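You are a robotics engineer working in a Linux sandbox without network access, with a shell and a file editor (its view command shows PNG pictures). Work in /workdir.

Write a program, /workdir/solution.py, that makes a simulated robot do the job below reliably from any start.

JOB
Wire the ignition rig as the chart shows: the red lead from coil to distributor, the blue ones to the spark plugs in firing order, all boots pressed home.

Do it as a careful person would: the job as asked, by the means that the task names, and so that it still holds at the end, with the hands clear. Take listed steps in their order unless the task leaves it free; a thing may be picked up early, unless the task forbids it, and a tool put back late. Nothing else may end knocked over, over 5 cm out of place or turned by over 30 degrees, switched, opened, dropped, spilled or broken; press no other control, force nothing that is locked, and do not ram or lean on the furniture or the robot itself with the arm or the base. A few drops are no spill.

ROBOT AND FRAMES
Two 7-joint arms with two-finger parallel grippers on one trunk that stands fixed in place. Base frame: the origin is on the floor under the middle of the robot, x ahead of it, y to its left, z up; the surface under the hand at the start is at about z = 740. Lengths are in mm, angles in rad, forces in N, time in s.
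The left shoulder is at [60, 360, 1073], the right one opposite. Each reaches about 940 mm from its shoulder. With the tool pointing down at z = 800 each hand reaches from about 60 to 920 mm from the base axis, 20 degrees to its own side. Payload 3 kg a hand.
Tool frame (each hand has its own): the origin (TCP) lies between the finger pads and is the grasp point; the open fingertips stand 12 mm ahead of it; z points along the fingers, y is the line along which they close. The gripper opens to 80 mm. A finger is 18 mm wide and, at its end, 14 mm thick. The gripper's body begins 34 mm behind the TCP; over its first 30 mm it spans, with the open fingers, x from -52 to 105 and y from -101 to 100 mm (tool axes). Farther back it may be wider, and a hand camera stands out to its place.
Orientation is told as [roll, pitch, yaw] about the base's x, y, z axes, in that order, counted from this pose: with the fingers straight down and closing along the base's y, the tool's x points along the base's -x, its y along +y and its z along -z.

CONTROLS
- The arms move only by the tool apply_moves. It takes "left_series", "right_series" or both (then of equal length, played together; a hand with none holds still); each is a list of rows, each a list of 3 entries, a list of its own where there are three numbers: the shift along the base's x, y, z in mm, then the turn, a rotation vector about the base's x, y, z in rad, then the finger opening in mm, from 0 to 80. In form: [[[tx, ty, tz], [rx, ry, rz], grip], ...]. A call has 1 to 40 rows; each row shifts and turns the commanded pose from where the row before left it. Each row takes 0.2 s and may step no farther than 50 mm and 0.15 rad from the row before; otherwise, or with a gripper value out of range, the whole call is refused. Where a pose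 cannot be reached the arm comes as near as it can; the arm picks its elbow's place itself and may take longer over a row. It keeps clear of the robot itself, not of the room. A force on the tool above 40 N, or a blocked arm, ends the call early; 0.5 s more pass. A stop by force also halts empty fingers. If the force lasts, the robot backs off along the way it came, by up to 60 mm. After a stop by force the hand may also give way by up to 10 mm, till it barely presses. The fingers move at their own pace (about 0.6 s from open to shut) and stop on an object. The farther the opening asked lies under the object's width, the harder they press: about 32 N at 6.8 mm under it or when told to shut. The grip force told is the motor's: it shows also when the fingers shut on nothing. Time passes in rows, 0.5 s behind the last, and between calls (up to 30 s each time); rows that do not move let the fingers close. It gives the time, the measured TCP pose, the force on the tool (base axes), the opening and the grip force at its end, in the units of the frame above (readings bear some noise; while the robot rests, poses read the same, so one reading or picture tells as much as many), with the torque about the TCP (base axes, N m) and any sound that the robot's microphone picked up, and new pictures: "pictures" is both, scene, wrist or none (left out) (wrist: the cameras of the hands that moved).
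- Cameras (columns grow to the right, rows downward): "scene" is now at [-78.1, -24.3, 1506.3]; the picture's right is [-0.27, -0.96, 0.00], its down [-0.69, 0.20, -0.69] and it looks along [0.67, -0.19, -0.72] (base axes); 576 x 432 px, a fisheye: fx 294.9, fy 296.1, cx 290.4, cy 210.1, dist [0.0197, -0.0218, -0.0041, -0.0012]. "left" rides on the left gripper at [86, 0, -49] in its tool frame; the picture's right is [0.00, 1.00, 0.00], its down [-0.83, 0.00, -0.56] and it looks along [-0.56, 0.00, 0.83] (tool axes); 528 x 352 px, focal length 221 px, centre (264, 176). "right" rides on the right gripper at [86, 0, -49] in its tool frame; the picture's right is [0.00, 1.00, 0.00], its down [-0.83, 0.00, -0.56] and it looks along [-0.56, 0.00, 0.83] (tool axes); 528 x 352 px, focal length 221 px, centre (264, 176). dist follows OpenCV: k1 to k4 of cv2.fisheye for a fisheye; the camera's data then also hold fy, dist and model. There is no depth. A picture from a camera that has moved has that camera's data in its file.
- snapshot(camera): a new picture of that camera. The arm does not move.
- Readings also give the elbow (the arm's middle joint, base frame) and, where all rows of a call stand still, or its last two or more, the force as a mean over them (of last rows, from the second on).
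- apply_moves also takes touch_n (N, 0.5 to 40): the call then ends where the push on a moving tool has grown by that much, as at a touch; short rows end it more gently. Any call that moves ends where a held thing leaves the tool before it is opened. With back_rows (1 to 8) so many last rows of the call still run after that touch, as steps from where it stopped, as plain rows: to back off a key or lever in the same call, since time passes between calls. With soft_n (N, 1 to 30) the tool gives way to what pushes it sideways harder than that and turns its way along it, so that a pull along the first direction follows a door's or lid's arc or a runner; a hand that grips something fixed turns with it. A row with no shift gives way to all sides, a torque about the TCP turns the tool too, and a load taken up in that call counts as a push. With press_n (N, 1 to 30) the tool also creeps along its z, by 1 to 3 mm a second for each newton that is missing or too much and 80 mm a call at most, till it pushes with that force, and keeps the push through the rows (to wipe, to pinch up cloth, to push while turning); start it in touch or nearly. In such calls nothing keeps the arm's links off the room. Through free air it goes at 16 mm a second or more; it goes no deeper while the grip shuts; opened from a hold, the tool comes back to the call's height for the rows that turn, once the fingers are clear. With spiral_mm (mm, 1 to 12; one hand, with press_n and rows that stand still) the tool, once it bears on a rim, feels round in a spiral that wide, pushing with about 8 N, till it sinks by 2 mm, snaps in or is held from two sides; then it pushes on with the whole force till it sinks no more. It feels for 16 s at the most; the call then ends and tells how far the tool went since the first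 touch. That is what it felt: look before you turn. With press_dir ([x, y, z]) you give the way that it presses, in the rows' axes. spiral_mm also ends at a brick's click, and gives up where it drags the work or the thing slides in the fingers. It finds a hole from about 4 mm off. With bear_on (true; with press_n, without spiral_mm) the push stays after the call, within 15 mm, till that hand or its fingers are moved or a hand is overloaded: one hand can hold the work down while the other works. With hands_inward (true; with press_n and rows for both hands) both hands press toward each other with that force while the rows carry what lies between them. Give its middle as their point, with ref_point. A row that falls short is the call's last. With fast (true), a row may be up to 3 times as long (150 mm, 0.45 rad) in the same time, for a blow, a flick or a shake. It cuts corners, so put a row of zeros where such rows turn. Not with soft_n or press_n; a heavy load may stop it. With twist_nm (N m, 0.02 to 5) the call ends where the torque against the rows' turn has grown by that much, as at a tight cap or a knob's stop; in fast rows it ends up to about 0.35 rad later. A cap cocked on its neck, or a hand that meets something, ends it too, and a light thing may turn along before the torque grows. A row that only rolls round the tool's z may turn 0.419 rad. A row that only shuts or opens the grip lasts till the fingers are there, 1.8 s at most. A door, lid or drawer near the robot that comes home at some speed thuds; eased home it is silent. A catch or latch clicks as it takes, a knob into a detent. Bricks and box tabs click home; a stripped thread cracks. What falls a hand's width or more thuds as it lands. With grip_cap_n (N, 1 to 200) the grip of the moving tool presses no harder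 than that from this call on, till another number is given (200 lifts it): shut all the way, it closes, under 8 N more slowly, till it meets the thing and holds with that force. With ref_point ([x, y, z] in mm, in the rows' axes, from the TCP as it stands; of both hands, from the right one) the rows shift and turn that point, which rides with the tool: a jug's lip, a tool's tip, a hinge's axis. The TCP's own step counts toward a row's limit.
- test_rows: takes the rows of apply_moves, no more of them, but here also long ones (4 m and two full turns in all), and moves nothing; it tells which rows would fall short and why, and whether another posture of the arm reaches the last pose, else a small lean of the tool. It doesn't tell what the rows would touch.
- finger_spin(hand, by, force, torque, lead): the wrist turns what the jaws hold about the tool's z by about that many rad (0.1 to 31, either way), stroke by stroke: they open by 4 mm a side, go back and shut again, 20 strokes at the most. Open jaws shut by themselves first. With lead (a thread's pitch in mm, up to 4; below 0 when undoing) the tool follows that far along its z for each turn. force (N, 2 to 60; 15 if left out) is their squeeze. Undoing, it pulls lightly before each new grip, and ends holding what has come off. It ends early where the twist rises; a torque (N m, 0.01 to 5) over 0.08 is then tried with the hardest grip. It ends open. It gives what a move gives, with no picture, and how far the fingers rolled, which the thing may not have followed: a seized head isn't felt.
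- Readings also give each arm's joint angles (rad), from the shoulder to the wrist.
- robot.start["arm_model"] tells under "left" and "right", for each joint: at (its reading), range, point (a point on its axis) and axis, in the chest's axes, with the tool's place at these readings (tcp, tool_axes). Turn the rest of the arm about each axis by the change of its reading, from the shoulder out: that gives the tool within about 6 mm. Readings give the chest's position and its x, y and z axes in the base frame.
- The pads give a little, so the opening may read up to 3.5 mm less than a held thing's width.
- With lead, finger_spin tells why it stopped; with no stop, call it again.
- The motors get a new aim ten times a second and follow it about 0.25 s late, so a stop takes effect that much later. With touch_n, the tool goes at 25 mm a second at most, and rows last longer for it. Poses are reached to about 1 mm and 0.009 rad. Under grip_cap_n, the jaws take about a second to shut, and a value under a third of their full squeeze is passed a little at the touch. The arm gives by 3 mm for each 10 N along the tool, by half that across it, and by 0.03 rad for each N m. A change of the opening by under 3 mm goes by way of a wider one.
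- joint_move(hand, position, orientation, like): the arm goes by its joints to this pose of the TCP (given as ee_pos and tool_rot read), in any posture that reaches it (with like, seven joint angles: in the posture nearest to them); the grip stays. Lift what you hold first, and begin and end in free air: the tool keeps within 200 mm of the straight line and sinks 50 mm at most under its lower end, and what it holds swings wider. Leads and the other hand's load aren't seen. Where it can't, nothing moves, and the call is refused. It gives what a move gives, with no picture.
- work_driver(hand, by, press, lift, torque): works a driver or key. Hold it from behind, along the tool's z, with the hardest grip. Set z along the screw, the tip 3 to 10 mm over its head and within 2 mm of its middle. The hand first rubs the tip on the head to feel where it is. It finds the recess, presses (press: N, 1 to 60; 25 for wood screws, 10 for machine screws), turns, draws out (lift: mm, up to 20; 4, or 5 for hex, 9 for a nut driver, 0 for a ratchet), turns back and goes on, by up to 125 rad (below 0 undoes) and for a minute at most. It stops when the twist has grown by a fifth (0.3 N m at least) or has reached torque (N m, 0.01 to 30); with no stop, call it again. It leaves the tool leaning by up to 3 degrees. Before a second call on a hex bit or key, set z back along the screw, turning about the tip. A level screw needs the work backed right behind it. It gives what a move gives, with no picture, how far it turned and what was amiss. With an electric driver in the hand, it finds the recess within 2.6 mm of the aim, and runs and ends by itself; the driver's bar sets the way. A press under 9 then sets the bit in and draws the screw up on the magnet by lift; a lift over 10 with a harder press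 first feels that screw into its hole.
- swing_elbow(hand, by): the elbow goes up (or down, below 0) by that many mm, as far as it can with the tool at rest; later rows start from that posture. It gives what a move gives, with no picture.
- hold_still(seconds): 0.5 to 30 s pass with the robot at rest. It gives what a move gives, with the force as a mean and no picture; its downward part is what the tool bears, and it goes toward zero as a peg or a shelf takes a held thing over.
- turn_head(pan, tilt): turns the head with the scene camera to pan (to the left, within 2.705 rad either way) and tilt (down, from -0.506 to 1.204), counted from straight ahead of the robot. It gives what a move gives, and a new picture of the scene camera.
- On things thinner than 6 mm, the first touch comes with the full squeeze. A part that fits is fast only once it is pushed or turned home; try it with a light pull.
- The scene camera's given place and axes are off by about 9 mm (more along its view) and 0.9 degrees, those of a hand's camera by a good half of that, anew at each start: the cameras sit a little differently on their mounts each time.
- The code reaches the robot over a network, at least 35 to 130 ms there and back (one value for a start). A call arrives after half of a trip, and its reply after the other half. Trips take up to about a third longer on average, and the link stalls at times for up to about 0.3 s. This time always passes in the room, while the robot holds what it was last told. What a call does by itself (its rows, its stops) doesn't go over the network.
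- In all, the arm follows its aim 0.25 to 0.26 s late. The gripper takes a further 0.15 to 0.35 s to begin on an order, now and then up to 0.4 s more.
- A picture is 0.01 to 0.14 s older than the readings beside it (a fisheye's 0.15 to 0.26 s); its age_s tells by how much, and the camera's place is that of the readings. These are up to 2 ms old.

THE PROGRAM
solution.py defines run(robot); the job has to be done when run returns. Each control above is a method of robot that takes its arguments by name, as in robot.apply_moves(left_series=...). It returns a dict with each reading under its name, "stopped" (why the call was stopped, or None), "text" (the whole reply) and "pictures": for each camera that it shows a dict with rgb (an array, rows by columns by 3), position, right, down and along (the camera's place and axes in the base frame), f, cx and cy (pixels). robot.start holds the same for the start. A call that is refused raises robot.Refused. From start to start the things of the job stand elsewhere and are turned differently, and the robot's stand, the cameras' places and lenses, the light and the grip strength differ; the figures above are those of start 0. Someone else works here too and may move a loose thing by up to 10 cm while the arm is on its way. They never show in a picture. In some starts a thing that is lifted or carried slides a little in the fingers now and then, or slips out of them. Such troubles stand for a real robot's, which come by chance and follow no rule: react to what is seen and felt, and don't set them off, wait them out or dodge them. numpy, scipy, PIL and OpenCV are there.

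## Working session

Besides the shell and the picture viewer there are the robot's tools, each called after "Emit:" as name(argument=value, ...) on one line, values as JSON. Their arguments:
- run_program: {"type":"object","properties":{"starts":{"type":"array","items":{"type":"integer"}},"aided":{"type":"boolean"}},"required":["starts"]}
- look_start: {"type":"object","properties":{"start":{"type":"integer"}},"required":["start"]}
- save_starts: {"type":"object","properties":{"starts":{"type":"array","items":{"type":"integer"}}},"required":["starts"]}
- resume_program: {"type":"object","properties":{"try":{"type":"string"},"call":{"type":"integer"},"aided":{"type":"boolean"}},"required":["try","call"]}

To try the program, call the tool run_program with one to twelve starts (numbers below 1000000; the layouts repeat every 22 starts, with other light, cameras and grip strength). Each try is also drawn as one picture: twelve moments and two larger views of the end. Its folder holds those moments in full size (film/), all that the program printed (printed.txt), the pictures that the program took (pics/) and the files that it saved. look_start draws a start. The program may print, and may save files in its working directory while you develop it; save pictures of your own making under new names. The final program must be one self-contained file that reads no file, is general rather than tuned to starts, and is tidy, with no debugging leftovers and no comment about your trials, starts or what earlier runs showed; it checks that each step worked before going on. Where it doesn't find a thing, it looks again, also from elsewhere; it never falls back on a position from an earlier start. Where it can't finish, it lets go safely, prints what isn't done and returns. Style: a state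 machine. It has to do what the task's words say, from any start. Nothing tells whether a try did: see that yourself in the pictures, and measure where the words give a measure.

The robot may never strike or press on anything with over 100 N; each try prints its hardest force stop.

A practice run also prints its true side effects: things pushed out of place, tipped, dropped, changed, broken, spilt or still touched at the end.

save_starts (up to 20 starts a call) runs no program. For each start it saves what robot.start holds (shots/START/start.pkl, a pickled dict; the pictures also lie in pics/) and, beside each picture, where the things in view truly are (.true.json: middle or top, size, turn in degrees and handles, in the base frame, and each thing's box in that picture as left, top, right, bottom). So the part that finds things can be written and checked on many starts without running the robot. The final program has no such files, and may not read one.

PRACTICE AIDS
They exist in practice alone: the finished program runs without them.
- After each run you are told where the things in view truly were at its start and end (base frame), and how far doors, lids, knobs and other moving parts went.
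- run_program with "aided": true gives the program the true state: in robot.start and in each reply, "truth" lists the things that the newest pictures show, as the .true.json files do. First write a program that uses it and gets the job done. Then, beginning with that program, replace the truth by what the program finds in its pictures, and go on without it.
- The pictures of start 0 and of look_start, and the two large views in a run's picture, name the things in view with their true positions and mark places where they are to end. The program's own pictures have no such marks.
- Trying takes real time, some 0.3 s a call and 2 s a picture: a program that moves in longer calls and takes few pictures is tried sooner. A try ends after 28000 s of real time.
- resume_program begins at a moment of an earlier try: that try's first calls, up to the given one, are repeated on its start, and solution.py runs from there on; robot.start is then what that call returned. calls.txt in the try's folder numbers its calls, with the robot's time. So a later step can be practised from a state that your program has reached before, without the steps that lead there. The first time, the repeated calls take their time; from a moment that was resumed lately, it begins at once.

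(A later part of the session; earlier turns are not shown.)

```bash
cd /workdir && for s in 5 7 10 2 1; do echo "=== $s"; cut -c1-230 runs/021_start$s/log.txt; done
```

```text
=== 5
rig [ 706.9 -159.6  739.3] -0.01
  S0 #51 t100 views 9 cpu 4 r -107,-145,10@28--77,-203,10@29R | b -138,-28,9@11--119,-92,9@11R | b -144,103,9@-0--136,37,9@-1R | b -77,363,9@-2--71,329,10@7R | b -77,200,9@-52--99,167,10@-45R
E1 aside  left lean 0.35 back 0 cost 0.0 from [-138, -28, 17] to [-10, 663, 19] cpu 1
  S1 #106 t177 views 9 cpu 4 r -108,-145,10@28--76,-203,10@28R | b -77,363,9@-2--71,329,10@7R | b -10,662,13@1--9,568,10@-14R | b -144,103,9@-1--136,37,9@-1R | b -77,199,9@-52--99,167,10@-44R
E2 aside by the bend  left lean 0.05 back 253 cost 1.0 from [-246, 344, 14] to [-65, 505, 18] cpu 2
     #158 joint_move heard=thud, thud, thud stopped=None
survey: only 4 leads are in sight
survey: only 4 leads are in sight
survey: only 4 leads are in sight
survey: only 4 leads are in sight
survey: only 4 leads are in sight
survey: only 4 leads are in sight
survey: only 4 leads are in sight
survey: only 4 leads are in sight
Not done: coil to the centre tower; plug 1 to the near left tower; plug 3 to the far left tower; plug 4 to the far right tower; plug 2 to the near right tower
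sim 968 real 974 cpu 121 setbacks 8 errands 2
=== 7
rig [ 706.8 -159.6  740.1] 0.1
  S0 #51 t99 views 9 cpu 4 r -101,-220,9@7--110,-256,9@-31XL | b -123,-8,8@23--91,-60,9@22R | b -133,345,8@4--122,280,9@-1R | b -186,145,9@-7--216,26,15@-27R | b -62,143,8@19--38,93,9@20R
E1 aside  left lean 0.35 back 0 cost 0.0 from [-123, -8, 16] to [-11, 663, 19] cpu 1
  S1 #106 t178 views 9 cpu 5 r -101,-220,9@4--110,-256,9@-31XL | b -11,661,12@1-2,602,9@3R | b -132,345,8@4--122,279,9@2R | b -186,145,8@-6--216,26,14@-29R | b -62,143,9@18--38,93,9@23R
E2 aside  left lean 0.35 back 0 cost 0.0 from [-186, 145, 16] to [-291, 497, 19] cpu 1
  S2 #160 t256 views 9 cpu 4 r -100,-220,9@5--110,-256,9@-30XL | b -293,497,8@176--295,584,9@167R | b -62,143,9@17--39,92,9@22R | b -133,345,8@3--123,279,9@3R | b -11,661,12@1-3,602,11@-1R
E3 aside by the bend  left lean 0.05 back 253 cost 1.0 from [-263, 43, 13] to [-236, 415, 18] cpu 1
  S3 #211 t330 views 9 cpu 4 r -101,-220,9@8--110,-256,9@-31XL | b -292,497,8@178--295,584,9@169R | b -142,356,8@27--115,212,9@8R | b -224,232,8@-64--122,256,9@-60L | b -11,661,11@1-3,602,9@-4R
E4 aside  left lean 0.05 back 0 cost 0.7 from [-224, 232, 16] to [-291, 453, 19] cpu 3
    gripped w 16.2 true-held [-0.2 -0.   1.1] tilt 90 vs 85
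  S4 #267 t416 views 9 cpu 4 r -101,-221,9@6--110,-256,9@-31XR | b -292,497,8@177--295,584,9@169R | b -148,362,9@26--113,210,9@-1R | b -292,451,8@-178--296,363,9@-173L | b -11,661,10@1-3,602,9@-3R
E5 aside  left lean 0.35 back 0 cost 1.5 from [-115, 210, 16] to [-11, 498, 19] cpu 2
    carried w 18.3 true-held [-0.5 -0.  -0.1] tilt 97 vs 90
  S5 #321 t496 views 9 cpu 4 r -101,-221,9@5--110,-256,9@-31XL | b -292,451,8@-176--295,364,9@-170L | b -292,497,8@178--295,585,9@170R | b -10,661,12@0-3,602,9@-1R | b 12,428,8@-174--16,493,10@-178R
E6 aside by the bend  right lean 0.35 back 250 cost 1.0 from [-328, -198, 15] to [-305, -188, 18] cpu 1
     #411 joint_move heard=thud, thud, thud, thud stopped=None
     #413 joint_move heard=thud stopped=None
survey: only 4 leads are in sight
survey: only 4 leads are in sight
survey: only 4 leads are in sight
survey: only 4 leads are in sight
survey: only 4 leads are in sight
survey: only 4 leads are in sight
survey: only 4 leads are in sight
survey: only 4 leads are in sight
Not done: coil to the centre tower; plug 1 to the near left tower; plug 3 to the far left tower; plug 4 to the far right tower; plug 2 to the near right tower
sim 1285 real 1309 cpu 142 setbacks 8 errands 6
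=== 10
rig [ 607.1 -109.8  739.8] 0.06
  S0 #50 t93 views 9 cpu 4 r -105,-223,10@-26--96,-197,9@9XR | b -80,-29,10@-12--89,-76,9@-6R | b -83,360,8@-3--78,293,9@-4R | b -137,100,8@-1--132,34,9@-3R | b -162,240,8@19--135,179,9@18R
E1 aside  left lean 0.35 back 0 cost 0.0 from [-137, 100, 16] to [-11, 663, 19] cpu 2
  S1 #101 t168 views 9 cpu 4 r -95,-197,9@14--105,-223,9@-27XL | b -82,360,8@-0--78,293,9@-1R | b -8,662,13@4-1,571,9@-11R | b -83,-30,9@-10--89,-76,9@-6R | b -162,240,8@19--135,179,9@17R
E2 aside  left lean 0.35 back 0 cost 0.0 from [-162, 240, 16] to [-250, 467, 19] cpu 2
  S2 #153 t245 views 9 cpu 4 r -96,-196,9@9--105,-223,10@-26XL | b -251,466,8@179--270,511,9@-177R | b -8,662,13@3-1,570,9@-5R | b -83,360,8@-2--78,293,9@-4R | b -83,-29,9@-12--90,-76,9@-5R
E3 aside  left lean 0.72 back 0 cost 1.0 from [-83, -29, 16] to [-291, 572, 19] cpu 1
  S3 #207 t317 views 9 cpu 4 r -95,-196,9@11--105,-223,10@-27XL | b -250,466,8@179--270,512,10@-174R | b -82,360,8@-0--78,294,9@-3R | b -9,662,13@3-1,570,9@-7R | b -294,568,8@-177--320,597,9@-162R
E4 aside by the bend  left lean 0.05 back 250 cost 4.0 from [-325, -192, 13] to [-305, -188, 18] cpu 4
     #233 refused [1.09, 0.22, 0.16, 1.9, 0.41, 0.48, -0.7] [1.26, 0.71, -0.01, 1.52, -0.02, 0.96, -0.36] [ 282. -306.  877.]
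grasp: joint_move was refused: it found no way there; nothing moved
  S4 #235 t364 views 9 cpu 4 r -95,-196,9@12--105,-223,10@-28XL | b -251,466,8@179--270,511,10@-175R | b -82,360,8@-1--78,293,9@-3R | b -8,662,12@2-1,570,9@-7R | b -294,568,8@-178--321,597,9@-163R
E5 aside by the bend  left lean 0.05 back 238 cost 4.2 from [-323, -182, 13] to [-305, -188, 18] cpu 4
     #261 refused [0.89, 0.29, 0.34, 1.73, 0.2, 0.85, -0.83] [1.18, 0.68, 0.08, 1.58, -0.1, 0.93, -0.61] [ 282. -295.  877.]
grasp: joint_move was refused: it found no way there; nothing moved
  S5 #263 t414 views 9 cpu 4 r -95,-197,9@13--105,-223,9@-27XL | b -250,466,8@179--269,512,10@-175R | b -82,360,8@-1--78,293,9@0R | b -294,568,8@-179--320,597,9@-163R | b -8,662,12@2-1,571,9@-7R
E6 aside  right lean 0.05 back 34 cost 6.3 from [-137, -208, 13] to [-120, -250, 19] cpu 3
     #293 force right [-2.7, 0.1, 14.8] [-137, -207, 19]
grasp: a finger has come down on something
  S6 #296 t467 views 9 cpu 4 r -93,-196,9@9--105,-223,10@-25XL | b -251,466,8@180--270,512,9@-173R | b -83,360,8@-1--78,293,9@-1R | b -8,662,13@2-1,571,9@-6R | b -294,569,8@-177--321,597,9@-163R
E7 aside by the bend  left lean 0.35 back 226 cost 4.4 from [-317, -211, 15] to [-305, -188, 18] cpu 4
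     #330 refused [1.16, 0.9, 0.07, 1.66, -0.62, 0.32, -2.2] [1.05, 0.35, 0.22, 1.97, -0.81, 0.41, -2.04] [ 267. -295.  991.]
carry: joint_move was refused: it found no way there; nothing moved
  S7 #336 t527 views 9 cpu 4 r -104,-224,10@-27--96,-195,9@11XR | b -252,466,8@179--270,511,10@-176R | b -83,360,8@-1--79,293,9@-2R | b -9,663,8@-0-1,571,9@-9R | b -294,568,8@-179--320,597,9@-163R
E8 aside  right lean 0.05 back 46 cost 6.5 from [-148, -204, 15] to [-131, -244, 19] cpu 4
  S8 #384 t601 views 9 cpu 4 r -93,-278,11@-49--80,-256,11@-9XR | b -82,360,8@-2--78,293,9@-2R | b -251,466,8@180--270,512,9@-172R | b -295,568,8@-177--320,596,9@-167R | b -8,662,12@1-1,570,9@-6R
E9 aside by the bend  right lean 0.35 back 250 cost 1.0 from [-290, -164, 15] to [-305, -168, 18] cpu 2
     #425 joint_move heard=None stopped=stopped (right hand): the force on the tool passed its limit at 40 N (
     #425 force right [0.3, 0.3, 12.4] [-302, -164, 31]
carry: stopped (right hand): the force on the tool passed its limit at 40 N (the readings are from after the stop); the commanded pose is now the measured one
survey: only 4 leads are in sight
survey: only 4 leads are in sight
survey: only 4 leads are in sight
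Not done: coil to the centre tower; plug 1 to the near left tower; plug 3 to the far left tower; plug 4 to the far right tower; plug 2 to the near right tower
sim 904 real 967 cpu 109 setbacks 8 errands 9
=== 2
rig [606.7 -59.9 740.3] -0.03
  S0 #49 t97 views 9 cpu 4 r -27,-248,10@14--49,-187,9@19L | b -89,226,8@-0--83,160,9@-1R | b -92,-23,9@-2--89,-90,9@-4R | b -153,104,8@-0--148,38,9@-2R | b -153,347,8@-38--187,291,9@-38R
E1 aside  left lean 0.35 back 0 cost 0.0 from [-153, 104, 16] to [-170, 587, 19] cpu 2
  S1 #99 t172 views 9 cpu 4 r -26,-248,9@15--47,-186,9@19L | b -89,226,8@-0--82,160,9@0R | b -169,586,8@177--175,670,9@171R | b -92,-23,10@-2--88,-89,9@-1R | b -153,347,8@-37--187,291,9@-38R
E2 aside  left lean 0.35 back 0 cost 0.0 from [-89, 226, 16] to [-170, 452, 19] cpu 2
  S2 #149 t246 views 9 cpu 5 r -47,-187,9@20--27,-249,9@16R | b -170,586,8@178--176,670,9@171R | b -169,452,8@178--170,545,9@165R | b -92,-23,10@-3--88,-90,9@-2R | b -153,347,8@-37--188,291,9@-38R
E3 aside  left lean 0.72 back 0 cost 1.0 from [-92, -23, 17] to [-290, 572, 19] cpu 1
  S3 #205 t330 views 9 cpu 4 r -27,-249,9@16--48,-187,9@18L | b -169,451,8@177--170,545,9@166R | b -153,347,8@-37--187,291,9@-39R | b -169,586,8@177--175,669,9@169R | b -290,571,8@-180--298,675,17@167R
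E4 seat coil right lean 0.35 back 0 cost 0.0 from [-50, -187, 16] to [-73, -120, 53] cpu 0
  S4 #257 t412 views 9 cpu 4 r coil--185,-286,9@-64R | b -170,451,8@177--170,545,9@168R | b -169,586,8@178--176,669,9@167R | b -153,347,8@-37--188,291,9@-39R | b -290,571,8@-179--301,676,9@169R
E5 seat centre right lean 0.72 back 0 cost 0.0 from [-186, -285, 16] to [0, -7, 149] cpu 0
  S5 #302 t491 views 11 cpu 4 b -169,451,8@177--170,545,9@167R | b -153,347,8@-38--188,291,9@-37R | b -289,572,8@-178--299,675,9@168R | b -168,587,8@178--175,669,9@168R
E6 aside  left lean 0.35 back 0 cost 1.7 from [-189, 292, 16] to [-271, 463, 19] cpu 8
     #334 refused [1.17, -0.53, -1.08, 2.9, -0.85, 0.55, -2.92] [1.26, -0.27, -1.33, 2.93, -1.2, 0.03, -2.69] [397. 248. 880.]
grasp: joint_move was refused: it found no way there; nothing moved
  S6 #338 t554 views 11 cpu 5 b -169,452,8@177--170,545,9@167R | b -153,347,8@-38--187,291,9@-38R | b -290,572,8@-179--300,675,9@166R | b -170,587,8@178--176,669,9@171R
choose: no hand can take the next lead
  S6 #365 t615 views 11 cpu 4 b -169,451,8@178--170,545,9@165R | b -153,347,8@-37--187,291,9@-39R | b -291,571,8@-179--300,675,9@167R | b -169,586,8@178--174,668,9@170R
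choose: no hand can take the next lead
  S6 #391 t676 views 11 cpu 5 b -170,452,8@178--170,546,9@167R | b -153,347,8@-38--187,291,9@-39R | b -290,572,8@-178--301,676,9@170R | b -169,587,8@177--175,669,9@171R
choose: no hand can take the next lead
  S6 #417 t735 views 11 cpu 5 b -169,452,8@177--170,546,9@166R | b -153,347,8@-37--188,291,9@-39R | b -290,571,8@-179--299,675,9@167R | b -170,587,8@178--175,669,9@168R
choose: no hand can take the next lead
  S6 #443 t794 views 11 cpu 4 b -169,452,8@178--170,545,9@165R | b -153,347,8@-37--188,291,9@-38R | b -290,571,8@-180--301,676,9@168R | b -169,586,8@177--175,669,9@168R
choose: no hand can take the next lead
  S6 #469 t854 views 11 cpu 4 b -153,347,8@-38--187,291,9@-38R | b -169,451,8@177--170,545,9@167R | b -291,571,8@-179--299,675,9@165R | b -168,586,8@178--175,669,9@168R
choose: no hand can take the next lead
  S6 #495 t908 views 11 cpu 4 b -169,452,8@178--170,546,9@166R | b -153,347,8@-37--188,291,9@-38R | b -290,572,8@-179--300,675,9@166R | b -169,587,8@177--175,669,9@168R
choose: no hand can take the next lead
Not done: plug 1 to the near left tower; plug 3 to the far left tower; plug 4 to the far right tower; plug 2 to the near right tower
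sim 908 real 1110 cpu 213 setbacks 8 errands 6
=== 1
rig [ 606.8 -109.7  740. ] 0.0
  S0 #50 t98 views 9 cpu 4 r -48,-220,9@-33--72,-267,10@-36R | b -108,-26,8@26--77,-78,9@25R | b -53,141,9@-18--67,76,9@-18R | b -215,326,8@23--183,267,9@22R | b -189,160,9@19--160,76,9@12R
E1 aside by the bend  left lean 0.05 back 277 cost 1.4 from [-370, 39, 13] to [-235, 625, 18] cpu 1
  S1 #99 t172 views 9 cpu 5 r -73,-267,9@-32--48,-220,9@-34L | b -107,-26,8@26--77,-78,9@25R | b -53,140,8@-17--69,76,9@-15R | b -122,489,9@-68--61,526,9@-27XR | b -215,327,8@23--176,270,9@20R
E2 aside by the bend  left lean 0.05 back 253 cost 1.0 from [-278, 168, 13] to [-235, 400, 18] cpu 1
  S2 #147 t244 views 9 cpu 4 r -72,-267,9@-37--48,-220,9@-36L | b -20,475,8@10--31,283,9@-30R | b -108,-26,8@26--77,-78,9@26R | b -121,490,8@-67--62,527,9@-31XR | b -215,327,8@23--184,282,9@25R
E3 aside  left lean 0.72 back 0 cost 1.0 from [-108, -26, 16] to [-10, 663, 19] cpu 1
  S3 #202 t354 views 15 cpu 12 r -42,-231,9@-60--76,-262,9@-54R | b -20,475,8@11--30,283,9@-34R | b -121,490,10@-69--62,527,9@-30XR | b -215,327,8@23--184,282,9@26R | b -8,660,13@-0--11,560,9@-16R
E4 aside  right lean 0.05 back 0 cost 0.5 from [-43, -229, 16] to [-91, -267, 19] cpu 1
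  S4 #266 t425 views 9 cpu 4 r -152,-354,9@-49--88,-269,9@-36L | b -20,475,8@10--30,282,9@-27R | b -121,490,8@-68--62,528,9@-31XR | b -214,327,8@24--183,282,9@27R | b -8,662,8@-4--11,562,9@-21R
E5 seat coil right lean 0.35 back 0 cost 0.0 from [-90, -268, 16] to [-73, -121, 53] cpu 0
  S5 #318 t528 views 15 cpu 13 r coil--183,-288,10@-66R | b -21,475,8@10--31,282,9@-27R | b -121,489,8@-68--62,527,9@-27XR | b -215,327,8@23--184,282,9@25R | b -7,661,8@-4--11,561,9@-17R
E6 seat centre right lean 0.72 back 0 cost 0.0 from [-184, -287, 17] to [0, -7, 149] cpu 0
  S6 #379 t638 views 17 cpu 15 b -20,476,8@11--29,282,9@-33R | b -215,327,8@23--183,282,9@25R | b -7,661,12@-1--61,527,9@-31R | b -121,489,8@112--129,332,2@-21R
E7 seat plug 2 left lean 0.35 back 0 cost 0.0 from [-215, 327, 16] to [-90, 229, 53] cpu 1
  S7 #452 t756 views 17 cpu 11 b -21,475,8@10--30,283,9@-32R | b plug 2--272,44,9@-90R | b -7,660,13@-1--11,561,9@-20R | b -121,488,9@112--123,332,5@-19R
E8 seat plug 4 left lean 0.35 back 0 cost 0.0 from [-7, 660, 20] to [-91, 137, 52] cpu 1
     #506 joint_move heard=None stopped=stopped (left hand): the held thing left the tool; the commanded pose 
carry: stopped (left hand): the held thing left the tool; the commanded pose is now the measured one
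  S8 #511 t851 views 17 cpu 11 b -21,475,8@10--30,283,9@-31R | b plug 2--272,44,9@-91R | b -2,674,12@2--11,561,9@-18R | b -121,489,8@111--12,558,409@59R
E9 seat plug 4 left lean 0.35 back 0 cost 0.0 from [-2, 674, 19] to [-91, 137, 52] cpu 1
  S9 #585 t964 views 17 cpu 10 b -20,475,8@11--30,283,9@-32R | b plug 4--269,-52,9@-86R | b -121,490,8@-68--61,527,9@-31XR | b plug 2--263,44,9@-89R
E10 seat plug 3 left lean 0.35 back 0 cost 0.0 from [-20, 475, 16] to [-90, 183, 53] cpu 0
  S10 #657 t1052 views 11 cpu 4 b plug 3--265,0,15@-80R | b plug 2--261,42,10@-86R | b -122,490,8@-68--63,528,10@-30XR | b plug 4--269,-52,9@-88R
E11 aside by the bend  left lean 0.05 back 253 cost 1.0 from [-247, 660, 13] to [-235, 625, 18] cpu 1
  S11 #709 t1125 views 11 cpu 5 b plug 3--265,0,14@-79R | b plug 2--261,43,9@-84R | b -89,523,9@-62--36,570,9@-9XR | b plug 4--269,-52,9@-87R
E12 aside by the bend  left lean 0.05 back 253 cost 1.0 from [-248, 651, 13] to [-235, 625, 18] cpu 1
  S12 #761 t1203 views 11 cpu 4 b plug 3--265,0,14@-78R | b plug 2--261,42,9@-85R | b -73,553,8@-60--28,570,9@-15XR | b plug 4--269,-53,9@-88R
E13 aside by the bend  left lean 0.05 back 253 cost 1.0 from [-247, 642, 23] to [-235, 625, 18] cpu 1
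  S13 #813 t1277 views 11 cpu 4 b -87,535,9@-71--32,556,9@-17XR | b plug 3--265,0,16@-82R | b plug 2--261,42,10@-88R | b plug 4--269,-52,9@-88R
E14 aside  left lean 0.35 back 0 cost 4.0 from [-87, 535, 16] to [-270, 587, 19] cpu 2
  S14 #870 t1360 views 11 cpu 4 b plug 3--265,1,16@-80R | b plug 2--261,43,9@-84R | b plug 4--269,-52,9@-88R | b -268,587,8@-179--264,543,9@-131XR
E15 aside  left lean 0.35 back 0 cost 4.0 from [-268, 587, 16] to [-10, 663, 19] cpu 1
  S15 #927 t1443 views 11 cpu 4 b plug 3--265,1,15@-79R | b plug 2--261,43,9@-84R | b -11,663,8@1--12,708,9@52XR | b plug 4--269,-52,9@-86R
E16 aside by the bend  left lean 0.05 back 253 cost 1.0 from [-179, 552, 23] to [-235, 625, 18] cpu 1
  S16 #978 t1516 views 11 cpu 5 b plug 3--265,0,16@-77R | b -69,551,9@-64--21,546,12@-19XR | b plug 2--261,43,9@-83R | b plug 4--269,-52,9@-88R
E17 aside by the bend  left lean 0.05 back 253 cost 1.0 from [-239, 626, 27] to [-235, 625, 18] cpu 1
  S17 #1030 t1588 views 11 cpu 5 b plug 3--265,0,15@-78R | b plug 2--261,43,9@-85R | b -105,523,8@-79--34,562,9@-15XR | b plug 4--269,-52,9@-88R
E18 aside  left lean 0.35 back 0 cost 4.0 from [-105, 523, 16] to [-270, 587, 19] cpu 2
  S18 #1088 t1670 views 11 cpu 4 b plug 3--265,1,16@-79R | b plug 2--261,43,10@-84R | b -269,588,8@-178--233,513,9@-112XR | b plug 4--269,-52,9@-88R
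E19 seat plug 1 left lean 0.35 back 0 cost 0.0 from [-269, 588, 16] to [-90, 275, 53] cpu 1
    carried w 16.3 true-held [ 0.6  0.2 -0.4] tilt 96 vs 90
  S19 #1146 t1751 views 8 cpu 4 b plug 3--265,0,16@-82R | b plug 2--259,43,9@-84R | b plug 4--269,-52,9@-88R | b plug 1--77,338,17@53R
E20 draw by cable  left lean 0.05 back 34 cost 5.4 from [-97, 312, 36] to [-180, 62, 23] cpu 0
  S20 #1188 t1809 views 8 cpu 4 b plug 2--257,44,9@-82R | b plug 3--264,0,16@-84R | b plug 4--269,-52,9@-90R | b plug 1--158,31,9@-67R
E21 draw by cable  left lean 0.35 back 34 cost 5.4 from [-174, 64, 18] to [-180, 62, 23] cpu 1
  S21 #1230 t1870 views 8 cpu 4 b plug 2--256,43,10@-84R | b plug 3--263,0,16@-85R | b plug 4--268,-52,9@-90R | b plug 1--158,34,10@-65R
E22 draw by cable  left lean 0.35 back 34 cost 5.4 from [-174, 66, 20] to [-180, 62, 23] cpu 1
  S22 #1272 t1932 views 8 cpu 4 b plug 2--257,43,9@-84R | b plug 3--264,0,15@-85R | b plug 4--269,-53,9@-88R | b plug 1--161,35,9@-65R
E23 draw by cable  left lean 0.35 back 34 cost 5.4 from [-177, 67, 19] to [-180, 62, 23] cpu 1
  S23 #1314 t1996 views 8 cpu 5 b plug 2--257,43,9@-82R | b plug 3--264,0,15@-84R | b plug 4--269,-53,9@-89R | b plug 1--159,35,9@-66R
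Not done: plug 1 to the near left tower; plug 3 to the far left tower; plug 4 to the far right tower; plug 2 to the near right tower
sim 1996 real 1869 cpu 180 setbacks 1 errands 23
```

```bash
cd /workdir && for s in 0 9 14 12 16; do echo "=== $s"; grep -v '^  S' runs/021_start$s/log.txt | cut -c1-150 ; done
```

```text
=== 0
rig [ 657.1 -209.6  738.9] 0.05
E1 aside by the bend  left lean 0.05 back 253 cost 1.0 from [-320, 256, 14] to [-296, 625, 18] cpu 1
E2 aside  left lean 0.35 back 0 cost 0.0 from [-109, 96, 17] to [-131, 557, 19] cpu 2
E3 aside by the bend  left lean 0.05 back 253 cost 1.0 from [-187, 134, 14] to [-235, 475, 18] cpu 1
E4 aside by the bend  left lean 0.05 back 253 cost 1.2 from [-218, 227, 14] to [-255, 475, 18] cpu 1
     #252 force left [-0.2, -2.0, 7.4] [-255, 475, 20]
E5 aside by the bend  right lean 0.35 back 250 cost 1.0 from [-206, -153, 16] to [-305, -188, 18] cpu 1
survey: only 4 leads are in sight
survey: only 4 leads are in sight
survey: only 4 leads are in sight
survey: only 4 leads are in sight
     #574 joint_move heard=thud, thud stopped=None
survey: only 4 leads are in sight
E6 seat coil right lean 0.35 back 0 cost 0.0 from [-365, -435, 18] to [-73, -121, 53] cpu 1
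E7 draw  left lean 0.35 back 0 cost 5.7 from [-92, -74, 18] to [-98, 19, 23] cpu 0
E8 seat centre right lean 0.72 back 0 cost 0.0 from [-94, 17, 18] to [0, -7, 149] cpu 0
E9 seat plug 2 left lean 0.35 back 0 cost 0.0 from [-42, 425, 17] to [-90, 229, 53] cpu 1
E10 seat plug 4 left lean 0.35 back 0 cost 0.0 from [-131, 558, 17] to [-90, 137, 53] cpu 1
E11 seat plug 3 left lean 0.35 back 0 cost 0.0 from [-101, 475, 17] to [-90, 183, 53] cpu 0
    gripped w 16.4 true-held [ 0.7 -0.5  0. ] tilt 94 vs 85
     #945 refused [-0.45, 0.14, 0.59, 2.54, -0.07, 0.36, -3.51] [0.53, -0.32, -0.37, 2.37, -0.08, 0.95, -3.49] [ 527.  284. 1093.]
carry: joint_move was refused: it found no way there; nothing moved
E12 seat plug 3 left lean 0.35 back 0 cost 0.0 from [-97, 477, 17] to [-90, 183, 53] cpu 0
    gripped w 16.3 true-held [ 0.  -0.3  0.5] tilt 95 vs 84
     #995 refused [-0.32, 0.13, 0.47, 2.56, 0.01, 0.32, -3.54] [0.74, -0.52, -0.58, 2.49, -0.22, 0.75, -3.36] [ 528.  286. 1124.]
carry: joint_move was refused: it found no way there; nothing moved
E13 aside  left lean 0.35 back 0 cost 0.0 from [-95, 479, 17] to [-71, 587, 19] cpu 1
E14 aside by the bend  left lean 0.05 back 253 cost 1.0 from [-240, 508, 14] to [-295, 490, 18] cpu 1
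E15 aside by the bend  left lean 0.35 back 253 cost 1.0 from [-296, 489, 16] to [-295, 490, 18] cpu 1
E16 seat plug 3 left lean 0.35 back 0 cost 2.4 from [-105, 485, 17] to [-90, 183, 53] cpu 1
E17 seat plug 1 left lean 0.35 back 0 cost 0.0 from [-70, 588, 17] to [-90, 275, 53] cpu 0
    gripped w 16.2 true-held [ 0.4 -0.5 -0.3] tilt 95 vs 84
E18 seat near left left lean 0.72 back 0 cost 0.0 from [-206, 449, 21] to [-22, 30, 150] cpu 0
E19 seat far left left lean 0.72 back 0 cost 7.0 from [-170, 0, 18] to [21, 30, 149] cpu 1
    carried w 17.8 true-held [ 1.  -0.6 -0.7] tilt 5 vs 0
E20 seat far right right lean 0.72 back 0 cost 2.9 from [-268, -49, 18] to [22, -30, 149] cpu 0
     #1419 force right [1.6, -2.3, 5.6] [-269, -48, 19]
     #1420 force right [1.0, -1.6, 4.9] [-269, -48, 19]
E21 seat near right right lean 0.72 back 0 cost 9.5 from [-259, 42, 18] to [-22, -30, 149] cpu 1
All five leads are wired and pressed home.
sim 2198 real 2302 cpu 192 setbacks 7 errands 21
=== 9
rig [657.  -59.7 739.5] 0.1
E1 aside  left lean 0.72 back 0 cost 1.0 from [-102, -33, 17] to [-11, 663, 19] cpu 1
E2 aside  left lean 0.35 back 0 cost 0.0 from [-124, 221, 17] to [-291, 467, 19] cpu 2
E3 aside  left lean 0.35 back 0 cost 0.0 from [-192, 10, 17] to [-291, 587, 19] cpu 1
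E4 seat coil right lean 0.35 back 0 cost 0.0 from [-62, -161, 17] to [-73, -121, 53] cpu 0
E5 seat centre right lean 0.72 back 0 cost 0.0 from [-218, -303, 17] to [0, -7, 149] cpu 0
     #300 joint_move heard=thud stopped=stopped (right hand): the held thing left the tool; the commanded pose
carry: stopped (right hand): the held thing left the tool; the commanded pose is now the measured one
E6 seat centre right lean 0.72 back 0 cost 0.0 from [-175, -247, 17] to [0, -7, 149] cpu 0
E7 seat plug 2 left lean 0.35 back 0 cost 0.0 from [-74, 339, 17] to [-90, 228, 53] cpu 0
     #404 spiral ['the left tool went since the first touch: [15.6, 0.5, 0.9]', 'stopped in row 5 (left hand): it sank and bears again, or is held fro
     #407 spiral ['the left tool went since the first touch: [19.0, 0.2, 5.1]', 'stopped in row 5 (left hand): it sank and bears again, or is held fro
E8 seat plug 4 left lean 0.35 back 0 cost 0.0 from [-290, 466, 17] to [-90, 136, 53] cpu 1
E9 seat plug 3 left lean 0.35 back 0 cost 0.0 from [-290, 585, 17] to [-90, 182, 53] cpu 1
E10 seat plug 1 left lean 0.35 back 0 cost 0.0 from [-8, 664, 18] to [-91, 274, 52] cpu 1
     #589 spiral ['the left tool went since the first touch: [16.1, 0.2, 1.2]', 'stopped in row 5 (left hand): it sank and bears again, or is held fro
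E11 draw  left lean 0.05 back 0 cost 4.0 from [-222, 97, 19] to [-160, 34, 23] cpu 1
E12 draw by cable  left lean 0.05 back 46 cost 5.5 from [-180, 78, 14] to [-188, 71, 23] cpu 1
E13 draw by cable  left lean 0.35 back 34 cost 5.4 from [-179, 67, 15] to [-181, 61, 23] cpu 1
E14 seat near left left lean 0.72 back 0 cost 0.0 from [-163, 38, 17] to [-22, 30, 149] cpu 0
E15 seat far left left lean 0.72 back 0 cost 1.6 from [-261, 3, 25] to [21, 30, 150] cpu 0
    gripped w 17.7 true-held [ 2.2  0.3 -1.4] tilt 84 vs 85
E16 seat far right right lean 0.72 back 0 cost 0.6 from [-267, -43, 17] to [22, -30, 149] cpu 0
E17 seat near right right lean 0.72 back 0 cost 3.3 from [-257, 50, 17] to [-22, -30, 149] cpu 0
     #921 spiral ['the right tool went since the first touch: [-0.1, 1.6, -3.7]', 'stopped in row 5 (right hand): it sank and bears again, or is held 
All five leads are wired and pressed home.
sim 1398 real 1530 cpu 92 setbacks 1 errands 17
=== 14
rig [ 757.  -109.7  739.2] 0.03
survey: only 3 leads are in sight
survey: only 4 leads are in sight
survey: only 3 leads are in sight
E1 aside by the bend  right lean 0.05 back 274 cost 1.4 from [-265, -33, 17] to [-305, -188, 18] cpu 1
E2 aside  right lean 0.35 back 0 cost 0.0 from [-116, -17, 17] to [-91, -267, 19] cpu 1
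survey: only 4 leads are in sight
survey: only 4 leads are in sight
E3 aside by the bend  left lean 0.05 back 253 cost 1.0 from [-330, -8, 14] to [-315, 625, 18] cpu 1
E4 aside  left lean 0.72 back 0 cost 1.0 from [-94, 257, 17] to [-10, 663, 19] cpu 2
E5 aside  left lean 0.05 back 43 cost 2.3 from [-159, 132, 14] to [-127, 467, 19] cpu 1
E6 aside by the bend  left lean 0.35 back 241 cost 1.2 from [-375, 189, 16] to [-335, 385, 18] cpu 1
E7 seat coil right lean 0.35 back 0 cost 0.0 from [-90, -268, 17] to [-73, -121, 53] cpu 0
E8 seat centre right lean 0.72 back 0 cost 0.0 from [-183, -291, 17] to [0, -7, 149] cpu 0
E9 seat plug 2 left lean 0.35 back 0 cost 0.0 from [-137, 271, 17] to [-90, 229, 53] cpu 0
E10 seat plug 4 left lean 0.35 back 0 cost 0.0 from [-168, 466, 17] to [-90, 137, 53] cpu 1
E11 seat plug 3 left lean 0.35 back 0 cost 0.0 from [-9, 662, 17] to [-90, 183, 53] cpu 1
     #1046 spiral ['the left tool went since the first touch: [17.6, 0.7, 2.1]', 'stopped in row 5 (left hand): it sank and bears again, or is held fr
     #1049 spiral ['the left tool went since the first touch: [19.0, 0.2, 6.5]', 'stopped in row 5 (left hand): it sank and bears again, or is held fr
E12 seat plug 1 left lean 0.35 back 0 cost 0.0 from [-363, 414, 17] to [-90, 275, 52] cpu 1
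    gripped w 16.2 true-held [-0.6 -0.  -0.3] tilt 92 vs 87
E13 draw  left lean 0.05 back 0 cost 4.0 from [-193, 440, 17] to [-110, 415, 23] cpu 0
    gripped w 17.9 true-held [ 1.2 -0.1 -1.8] tilt 83 vs 86
E14 seat near left left lean 0.72 back 0 cost 4.9 from [-106, 413, 17] to [-22, 30, 149] cpu 1
E15 seat far left left lean 0.72 back 0 cost 5.6 from [-243, 1, 17] to [21, 30, 149] cpu 1
     #1266 force left [0.4, 0.6, 11.6] [-243, 0, 22]
     #1267 force left [-3.2, 1.3, 13.3] [-244, 0, 22]
E16 seat far right right lean 0.72 back 0 cost 1.5 from [-262, -39, 17] to [22, -30, 149] cpu 0
E17 draw  left lean 0.05 back 0 cost 4.0 from [-222, 400, 17] to [-135, 369, 23] cpu 0
E18 draw by cable  left lean 0.05 back 34 cost 5.4 from [-166, 356, 24] to [-159, 344, 23] cpu 0
E19 draw  left lean 0.05 back 0 cost 4.0 from [-132, 359, 17] to [-135, 369, 23] cpu 0
E20 draw by cable  left lean 0.05 back 34 cost 5.4 from [-166, 354, 24] to [-159, 344, 23] cpu 0
E21 draw  left lean 0.05 back 0 cost 4.0 from [-134, 360, 17] to [-135, 369, 23] cpu 0
E22 seat near right right lean 0.72 back 0 cost 11.2 from [-138, 369, 17] to [-22, -30, 149] cpu 1
All five leads are wired and pressed home.
sim 2583 real 2227 cpu 218 setbacks 5 errands 22
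=== 12
rig [ 706.8 -109.6  740.1] -0.0
E1 aside  left lean 0.72 back 0 cost 1.0 from [-93, 19, 16] to [-10, 663, 19] cpu 2
E2 aside by the bend  left lean 0.35 back 244 cost 1.2 from [-279, 150, 15] to [-295, 490, 18] cpu 7
E3 aside  left lean 0.35 back 0 cost 0.0 from [-117, 210, 16] to [-290, 587, 19] cpu 1
E4 aside by the bend  left lean 0.05 back 253 cost 1.0 from [-226, 240, 13] to [-235, 475, 18] cpu 1
E5 seat coil right lean 0.35 back 0 cost 0.0 from [-71, -143, 16] to [-73, -120, 53] cpu 0
E6 seat centre right lean 0.72 back 0 cost 0.0 from [-194, -297, 18] to [0, -7, 149] cpu 0
E7 seat plug 2 left lean 0.35 back 0 cost 0.0 from [-290, 587, 20] to [-91, 229, 52] cpu 1
E8 seat plug 4 left lean 0.35 back 0 cost 0.0 from [-236, 140, 20] to [-91, 137, 52] cpu 0
E9 draw by cable  left lean 0.05 back 70 cost 5.7 from [-112, 178, 13] to [-253, 64, 23] cpu 0
     #610 joint_move heard=None stopped=stopped (left hand): the force on the tool passed its limit at 40 N (t
carry: stopped (left hand): the force on the tool passed its limit at 40 N (the readings are from after the stop); the commanded pose is now the measu
E10 seat plug 3 left lean 0.35 back 0 cost 0.0 from [-1, 664, 20] to [-91, 183, 52] cpu 1
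E11 seat plug 1 left lean 0.35 back 0 cost 0.0 from [-94, 590, 16] to [-90, 275, 53] cpu 0
E12 seat near left left lean 0.72 back 0 cost 4.1 from [-227, 112, 26] to [-22, 30, 149] cpu 1
grasp: the boot is no longer where it was
E13 draw by cable  left lean 0.05 back 34 cost 5.4 from [-238, 141, 27] to [-264, 168, 23] cpu 1
     #883 force left [0.1, 0.6, 5.9] [-264, 168, 25]
E14 seat near left left lean 0.72 back 0 cost 2.7 from [-258, 132, 24] to [-22, 30, 149] cpu 1
E15 draw  left lean 0.35 back 0 cost 4.3 from [-200, 10, 16] to [-235, -7, 23] cpu 0
E16 seat far left left lean 0.72 back 0 cost 4.3 from [-233, -6, 16] to [21, 30, 149] cpu 1
E17 draw by cable  left lean 0.05 back 34 cost 5.4 from [21, 24, 157] to [-264, 30, 23] cpu 0
     #1144 joint_move heard=pop stopped=stopped (left hand): the force on the tool passed its limit at 46 N (t
     #1144 force left [0.3, 12.3, -9.0] [26, 43, 153]
carry: stopped (left hand): the force on the tool passed its limit at 46 N (the readings are from after the stop); the commanded pose is now the measu
    OFF {'far left': 12.0}
E18 draw by cable  left lean 0.05 back 106 cost 6.1 from [-60, 84, 141] to [-273, 102, 23] cpu 0
     #1201 joint_move heard=None stopped=stopped (left hand): the force on the tool passed its limit at 51 N (t
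     #1201 force left [20.8, -11.9, -24.9] [-50, 82, 190]
carry: stopped (left hand): the force on the tool passed its limit at 51 N (the readings are from after the stop); the commanded pose is now the measu
     #1202 joint_move heard=None stopped=stopped (left hand): the force on the tool passed its limit at 49 N (t
     #1202 force left [13.7, -9.8, -18.2] [-51, 82, 186]
recover: stopped (left hand): the force on the tool passed its limit at 49 N (the readings are from after the stop); the commanded pose is now the mea
    OFF {'far left': 12.0}
E19 draw by cable  left lean 0.05 back 82 cost 5.9 from [-30, 78, 141] to [-270, 78, 23] cpu 0
     #1259 joint_move heard=None stopped=stopped (left hand): the force on the tool passed its limit at 47 N (t
     #1259 force left [14.3, -11.5, -23.9] [-24, 74, 174]
carry: stopped (left hand): the force on the tool passed its limit at 47 N (the readings are from after the stop); the commanded pose is now the measu
     #1260 joint_move heard=None stopped=stopped (left hand): the force on the tool passed its limit at 53 N (t
     #1260 force left [16.7, -11.9, -22.2] [-25, 73, 174]
recover: stopped (left hand): the force on the tool passed its limit at 53 N (the readings are from after the stop); the commanded pose is now the mea
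    OFF {'far left': 12.6}
E20 draw by cable  left lean 0.05 back 70 cost 5.7 from [-15, 77, 142] to [-284, 67, 23] cpu 0
     #1317 joint_move heard=None stopped=stopped (left hand): the force on the tool passed its limit at 46 N (t
     #1317 force left [6.7, -9.6, -18.6] [-14, 70, 168]
carry: stopped (left hand): the force on the tool passed its limit at 46 N (the readings are from after the stop); the commanded pose is now the measu
     #1318 joint_move heard=None stopped=stopped (left hand): the force on the tool passed its limit at 49 N (t
     #1318 force left [10.4, -10.6, -17.8] [-16, 70, 164]
recover: stopped (left hand): the force on the tool passed its limit at 49 N (the readings are from after the stop); the commanded pose is now the mea
Not done: plug 4 to the far right tower; plug 2 to the near right tower
sim 2010 real 1859 cpu 189 setbacks 9 errands 20
=== 16
rig [ 607.  -109.6  739.8] 0.14
E1 aside  left lean 0.35 back 0 cost 0.0 from [-85, 112, 16] to [-271, 586, 19] cpu 3
E2 aside  left lean 0.35 back 0 cost 0.0 from [-213, 130, 16] to [-11, 543, 19] cpu 1
E3 aside  left lean 0.35 back 43 cost 6.3 from [-248, -54, 15] to [-248, 557, 19] cpu 1
E4 seat coil right lean 0.35 back 0 cost 0.0 from [-168, -150, 17] to [-73, -121, 53] cpu 0
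E5 seat centre right lean 0.72 back 0 cost 0.0 from [-178, -285, 17] to [0, -7, 149] cpu 0
E6 seat plug 2 left lean 0.35 back 0 cost 0.0 from [-77, 407, 16] to [-91, 228, 53] cpu 0
E7 aside by the bend  left lean 0.35 back 265 cost 1.2 from [-77, 571, 17] to [-66, 400, 18] cpu 1
E8 aside  left lean 0.35 back 0 cost 1.5 from [-281, 346, 17] to [-271, 361, 19] cpu 1
    gripped w 18.5 true-held [ 0.5 -0.1 -0.8] tilt 96 vs 90
    carried w 18.5 true-held [ 0.1  0.3 -0.8] tilt 96 vs 90
E9 seat plug 4 left lean 0.35 back 0 cost 0.0 from [-281, 434, 16] to [-90, 136, 52] cpu 8
    gripped w 16.6 true-held [ 0.1 -0.2 -0.5] tilt 93 vs 88
E10 seat plug 3 left lean 0.35 back 0 cost 0.0 from [-32, 545, 16] to [-90, 182, 53] cpu 1
E11 seat plug 1 left lean 0.35 back 0 cost 0.0 from [-272, 592, 16] to [-91, 274, 53] cpu 1
E12 draw by cable  left lean 0.05 back 46 cost 5.5 from [-211, 108, 35] to [-188, 121, 23] cpu 1
E13 draw  left lean 0.05 back 0 cost 4.0 from [-167, 78, 44] to [-160, 84, 23] cpu 1
E14 draw  left lean 0.05 back 0 cost 4.0 from [-162, 83, 45] to [-160, 84, 23] cpu 1
E15 draw  left lean 0.05 back 0 cost 4.0 from [-163, 83, 45] to [-210, 34, 23] cpu 1
     #812 joint_move heard=None stopped=stopped (left hand): the force on the tool passed its limit at 48 N (t
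     #812 force left [8.6, -3.6, -13.3] [-195, 46, 199]
release: stopped (left hand): the force on the tool passed its limit at 48 N (the readings are from after the stop); the commanded pose is now the mea
     #813 joint_move heard=None stopped=stopped (left hand): the force on the tool passed its limit at 57 N (t
     #813 force left [6.7, -1.2, -15.6] [-182, 46, 235]
recover: stopped (left hand): the force on the tool passed its limit at 57 N (the readings are from after the stop); the commanded pose is now the mea
     #814 joint_move heard=None stopped=stopped (left hand): the force on the tool passed its limit at 49 N (t
     #814 force left [3.7, -0.8, -15.3] [-170, 42, 263]
recover: stopped (left hand): the force on the tool passed its limit at 49 N (the readings are from after the stop); the commanded pose is now the mea
     #815 joint_move heard=None stopped=stopped (left hand): the force on the tool passed its limit at 65 N (t
     #815 force left [4.8, 1.0, -15.5] [-158, 37, 280]
recover: stopped (left hand): the force on the tool passed its limit at 65 N (the readings are from after the stop); the commanded pose is now the mea
     #816 joint_move heard=None stopped=stopped (left hand): the force on the tool passed its limit at 51 N (t
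     #816 force left [0.7, 0.5, -12.9] [-145, 29, 292]
recover: stopped (left hand): the force on the tool passed its limit at 51 N (the readings are from after the stop); the commanded pose is now the mea
     #817 joint_move heard=pop, pop stopped=None
E16 aside  right lean 0.35 back 0 cost 1.5 from [10, 135, 93] to [-128, -333, 19] cpu 12
    gripped w 17.6 true-held [ 1.3  0.4 -0.2] tilt 78 vs 90
     #880 force right [-1.5, 2.1, 34.8] [-126, -331, 32]
    carried w 17.6 true-held [ 1.2 -0.2 -1.2] tilt 79 vs 89
E17 aside by the bend  right lean 0.35 back 250 cost 1.0 from [-295, -173, 15] to [-304, -188, 18] cpu 1
E18 aside  right lean 0.35 back 0 cost 4.0 from [-81, -276, 17] to [-90, -267, 19] cpu 5
    gripped w 18.4 true-held [ 0.1  0.2 -2. ] tilt 96 vs 90
    carried w 18.3 true-held [ 0.  -0.4 -1.6] tilt 96 vs 90
E19 seat coil right lean 0.35 back 0 cost 0.0 from [-89, -272, 17] to [-73, -121, 53] cpu 0
    gripped w 18.1 true-held [-0.1 -0.3 -0.9] tilt 96 vs 89
    carried w 18.1 true-held [ 0.6  0.6 -1.2] tilt 95 vs 90
E20 seat centre right lean 0.72 back 0 cost 0.0 from [-195, -266, 23] to [0, -7, 151] cpu 0
    gripped w 18.0 true-held [ 0.1 -0.2 -1.1] tilt 65 vs 74
    carried w 18.0 true-held [ 0.  -0.1 -1.4] tilt 8 vs 0
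     #1060 spiral ['the right tool went since the first touch: [-0.5, 0.1, -2.8]', 'stopped in row 5 (right hand): it sank and bears again, or is held
E21 seat near left left lean 0.72 back 0 cost 0.0 from [-214, 35, 31] to [-22, 30, 149] cpu 0
    gripped w 18.1 true-held [ 1.1  0.5 -0.2] tilt 85 vs 90
    carried w 18.1 true-held [ 1.9  0.2 -0.5] tilt 5 vs 0
     #1115 spiral ['the left tool went since the first touch: [-0.3, 0.1, -2.4]', 'stopped in row 5 (left hand): it sank and bears again, or is held f
E22 seat far left left lean 0.72 back 0 cost 0.0 from [-261, 7, 27] to [21, 30, 150] cpu 0
     #1171 force left [-0.9, -5.6, -0.3] [-3, 115, 173]
E23 seat far right right lean 0.72 back 0 cost 0.0 from [-284, 313, 17] to [22, -30, 149] cpu 0
Not done: plug 2 to the near right tower
sim 1813 real 1927 cpu 160 setbacks 5 errands 23
```

```bash
cd /workdir && for s in 17 18; do echo "=== $s"; grep -v '^  S' runs/021_start$s/log.txt | cut -c1-150 ; grep '^  S' runs/021_start$s/log.txt | tail -1 | cut -c1-250; done; ls runs/021_start1 runs/021_start1/film
```

```text
=== 17
rig [ 707.  -109.8  739.9] -0.06
E1 aside  left lean 0.35 back 0 cost 0.0 from [-148, 93, 16] to [-9, 663, 19] cpu 2
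E2 aside  left lean 0.35 back 0 cost 0.0 from [-121, 216, 16] to [-249, 467, 19] cpu 2
E3 aside by the bend  left lean 0.35 back 253 cost 1.5 from [-158, -191, 15] to [-64, 625, 18] cpu 2
E4 aside  left lean 0.35 back 0 cost 1.5 from [-148, 333, 17] to [-150, 393, 19] cpu 1
E5 seat coil right lean 0.72 back 0 cost 4.6 from [-48, -153, 17] to [-73, -120, 53] cpu 1
     #305 refused [0.66, -0.26, -0.68, 2.33, 1.44, 0.6, 1.19] [1.53, -0.41, -1.21, 2.11, 2.04, -0.38, 0.84] [ 630. -343. 1142.]
carry: joint_move was refused: it found no way there; nothing moved
E6 seat coil right lean 0.35 back 0 cost 0.0 from [-46, -155, 17] to [-73, -120, 53] cpu 0
E7 seat centre right lean 0.72 back 0 cost 0.0 from [-177, -286, 17] to [0, -7, 149] cpu 0
E8 seat plug 2 left lean 0.35 back 0 cost 0.0 from [-135, 284, 16] to [-90, 229, 53] cpu 1
E9 aside by the bend  left lean 0.05 back 253 cost 1.0 from [-57, 622, 13] to [-64, 520, 18] cpu 1
survey: only 4 leads are in sight
survey: only 4 leads are in sight
survey: only 4 leads are in sight
survey: only 4 leads are in sight
survey: only 4 leads are in sight
survey: only 4 leads are in sight
survey: only 4 leads are in sight
Not done: plug 1 to the near left tower; plug 3 to the far left tower; plug 4 to the far right tower; plug 2 to the near right tower
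sim 1481 real 1450 cpu 159 setbacks 8 errands 9
  S8 #485 t752 views 11 cpu 5 b plug 2--267,43,9@-88R | b -220,500,9@-123--250,499,15@-154XL | b -278,435,8@-177--241,588,9@149R | b -7,661,13@1--5,569,9@-9R
=== 18
rig [ 706.9 -109.5  739.9] 0.03
E1 aside  left lean 0.72 back 0 cost 1.0 from [-118, -23, 16] to [-10, 663, 19] cpu 2
    carried w 16.1 true-held [-0.2 -0.4  0.1] tilt 98 vs 90
E2 aside by the bend  left lean 0.05 back 253 cost 1.0 from [-278, 152, 13] to [-295, 490, 18] cpu 1
E3 aside by the bend  left lean 0.05 back 253 cost 1.0 from [-357, 230, 13] to [-65, 610, 18] cpu 1
E4 seat coil right lean 0.35 back 0 cost 0.0 from [-169, -143, 17] to [-73, -121, 53] cpu 0
     #249 joint_move heard=None stopped=stopped (right hand): the held thing left the tool; the commanded pose
carry: stopped (right hand): the held thing left the tool; the commanded pose is now the measured one
E5 seat coil right lean 0.35 back 0 cost 0.0 from [-169, -137, 17] to [-73, -121, 53] cpu 0
E6 seat centre right lean 0.72 back 0 cost 0.0 from [-192, -291, 17] to [0, -7, 149] cpu 0
E7 aside  left lean 0.35 back 0 cost 0.0 from [-286, 592, 17] to [-150, 543, 19] cpu 1
E8 seat plug 2 left lean 0.35 back 0 cost 0.0 from [-9, 663, 16] to [-90, 229, 53] cpu 1
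     #476 spiral ['the left tool went since the first touch: [15.2, 0.5, 1.0]', 'stopped in row 5 (left hand): it sank and bears again, or is held fro
     #479 spiral ['the left tool went since the first touch: [18.5, 0.3, 4.3]', 'stopped in row 5 (left hand): it sank and bears again, or is held fro
     #482 spiral ['the left tool went since the first touch: [8.6, 0.0, 1.6]', 'stopped in row 5 (left hand): it sank and bears again, or is held from
seat: the boot does not go home on the plug 2
E9 seat plug 2 left lean 0.35 back 0 cost 0.0 from [-14, 664, 17] to [-91, 229, 52] cpu 0
    carried w 15.7 true-held [-0.3 -0.1 -1.2] tilt 95 vs 90
E10 aside by the bend  left lean 0.05 back 253 cost 1.0 from [-275, 541, 13] to [-25, 625, 18] cpu 1
E11 seat plug 4 left lean 0.35 back 0 cost 0.0 from [-31, 350, 16] to [-90, 137, 53] cpu 1
E12 seat plug 3 left lean 0.35 back 0 cost 0.0 from [-243, 648, 16] to [-90, 183, 53] cpu 1
E13 aside  left lean 0.05 back 43 cost 2.3 from [-104, 539, 13] to [-53, 587, 19] cpu 1
E14 seat plug 1 left lean 0.35 back 0 cost 0.0 from [-10, 589, 17] to [-90, 275, 52] cpu 0
    gripped w 16.0 true-held [0.3 0.  0.3] tilt 95 vs 84
E15 seat near left left lean 0.72 back 0 cost 4.5 from [-217, 441, 17] to [-22, 30, 149] cpu 1
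    carried w 18.1 true-held [ 2.  -0.3  0.3] tilt 4 vs 0
E16 seat far left left lean 0.72 back 0 cost 1.3 from [-236, 352, 17] to [21, 30, 149] cpu 0
     #951 spiral ['the left tool went since the first touch: [2.0, 0.5, -11.4]', 'stopped in row 5 (left hand): it sank and bears again, or is held fr
     #954 spiral ['the left tool went since the first touch: [1.3, 3.1, -13.8]', 'stopped in row 5 (left hand): it sank and bears again, or is held fr
     #954 force left [-1.2, 1.8, 5.2] [23, 30, 129]
     #957 spiral ['the left tool went since the first touch: [2.3, -1.0, -13.0]', 'stopped in row 5 (left hand): it sank and bears again, or is held f
seat: the boot does not go home on the far left
E17 seat far left left lean 0.72 back 0 cost 0.0 from [-234, 344, 26] to [21, 29, 152] cpu 0
    gripped w 18.0 true-held [ 0.6  0.4 -0.6] tilt 56 vs 62
    carried w 18.0 true-held [ 0.7 -0.4 -0.2] tilt 6 vs 0
     #1027 spiral ['the left tool went since the first touch: [0.1, 0.5, -5.6]', 'stopped in row 5 (left hand): it sank and bears again, or is held fr
     #1030 spiral ['the left tool went since the first touch: [0.2, 3.9, -11.5]', 'stopped in row 5 (left hand): it sank and bears again, or is held f
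     #1033 spiral ['the left tool went since the first touch: [1.2, 1.1, -9.5]', 'stopped in row 5 (left hand): it sank and bears again, or is held fr
seat: the boot does not go home on the far left
E18 seat far left left lean 0.72 back 0 cost 0.0 from [-229, 337, 27] to [22, 26, 155] cpu 0
    gripped w 18.0 true-held [ 0.  -0.4 -0.7] tilt 38 vs 55
    carried w 18.0 true-held [ 0.4  0.3 -0.4] tilt 18 vs 0
     #1104 spiral ['the left tool went since the first touch: [0.2, 4.6, -13.0]', 'stopped in row 5 (left hand): it sank and bears again, or is held f
     #1107 spiral ['the left tool went since the first touch: [-0.7, 7.1, -12.7]', 'stopped in row 5 (left hand): it sank and bears again, or is held 
     #1110 spiral ['the left tool went since the first touch: [-0.1, 1.5, -7.4]', 'stopped in row 5 (left hand): it sank and bears again, or is held f
seat: the boot does not go home on the far left
E19 draw  left lean 0.05 back 0 cost 4.0 from [-179, 254, 37] to [-135, 373, 23] cpu 0
grasp: the boot is no longer where it was
E20 seat far left left lean 0.72 back 0 cost 3.1 from [-95, 138, 51] to [21, 30, 147] cpu 1
grasp: the boot is no longer where it was
E21 draw by cable  left lean 0.05 back 34 cost 5.4 from [-128, 144, 41] to [-159, 348, 23] cpu 0
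     #1276 force left [22.9, -5.1, -31.5] [-123, 146, 94]
carry: the lead is caught on something
     #1277 force left [22.4, -5.1, -30.9] [-123, 146, 95]
Not done: plug 3 to the far left tower; plug 4 to the far right tower; plug 2 to the near right tower
sim 1885 real 1930 cpu 140 setbacks 8 errands 21
  S20 #1224 t1856 views 14 cpu 10 b plug 4--270,-46,9@-91R | b plug 2--253,42,9@-83R | b plug 3--94,136,44@-13L
runs/021_start1:
calls.txt
film
film.png
log.pkl
log.txt
pics
printed.txt
solution.py

runs/021_start1/film:
00_0s.png
01_48s.png
02_111s.png
03_181s.png
04_282s.png
05_438s.png
06_672s.png
07_831s.png
08_1025s.png
09_1261s.png
10_1632s.png
11_1996s.png
```

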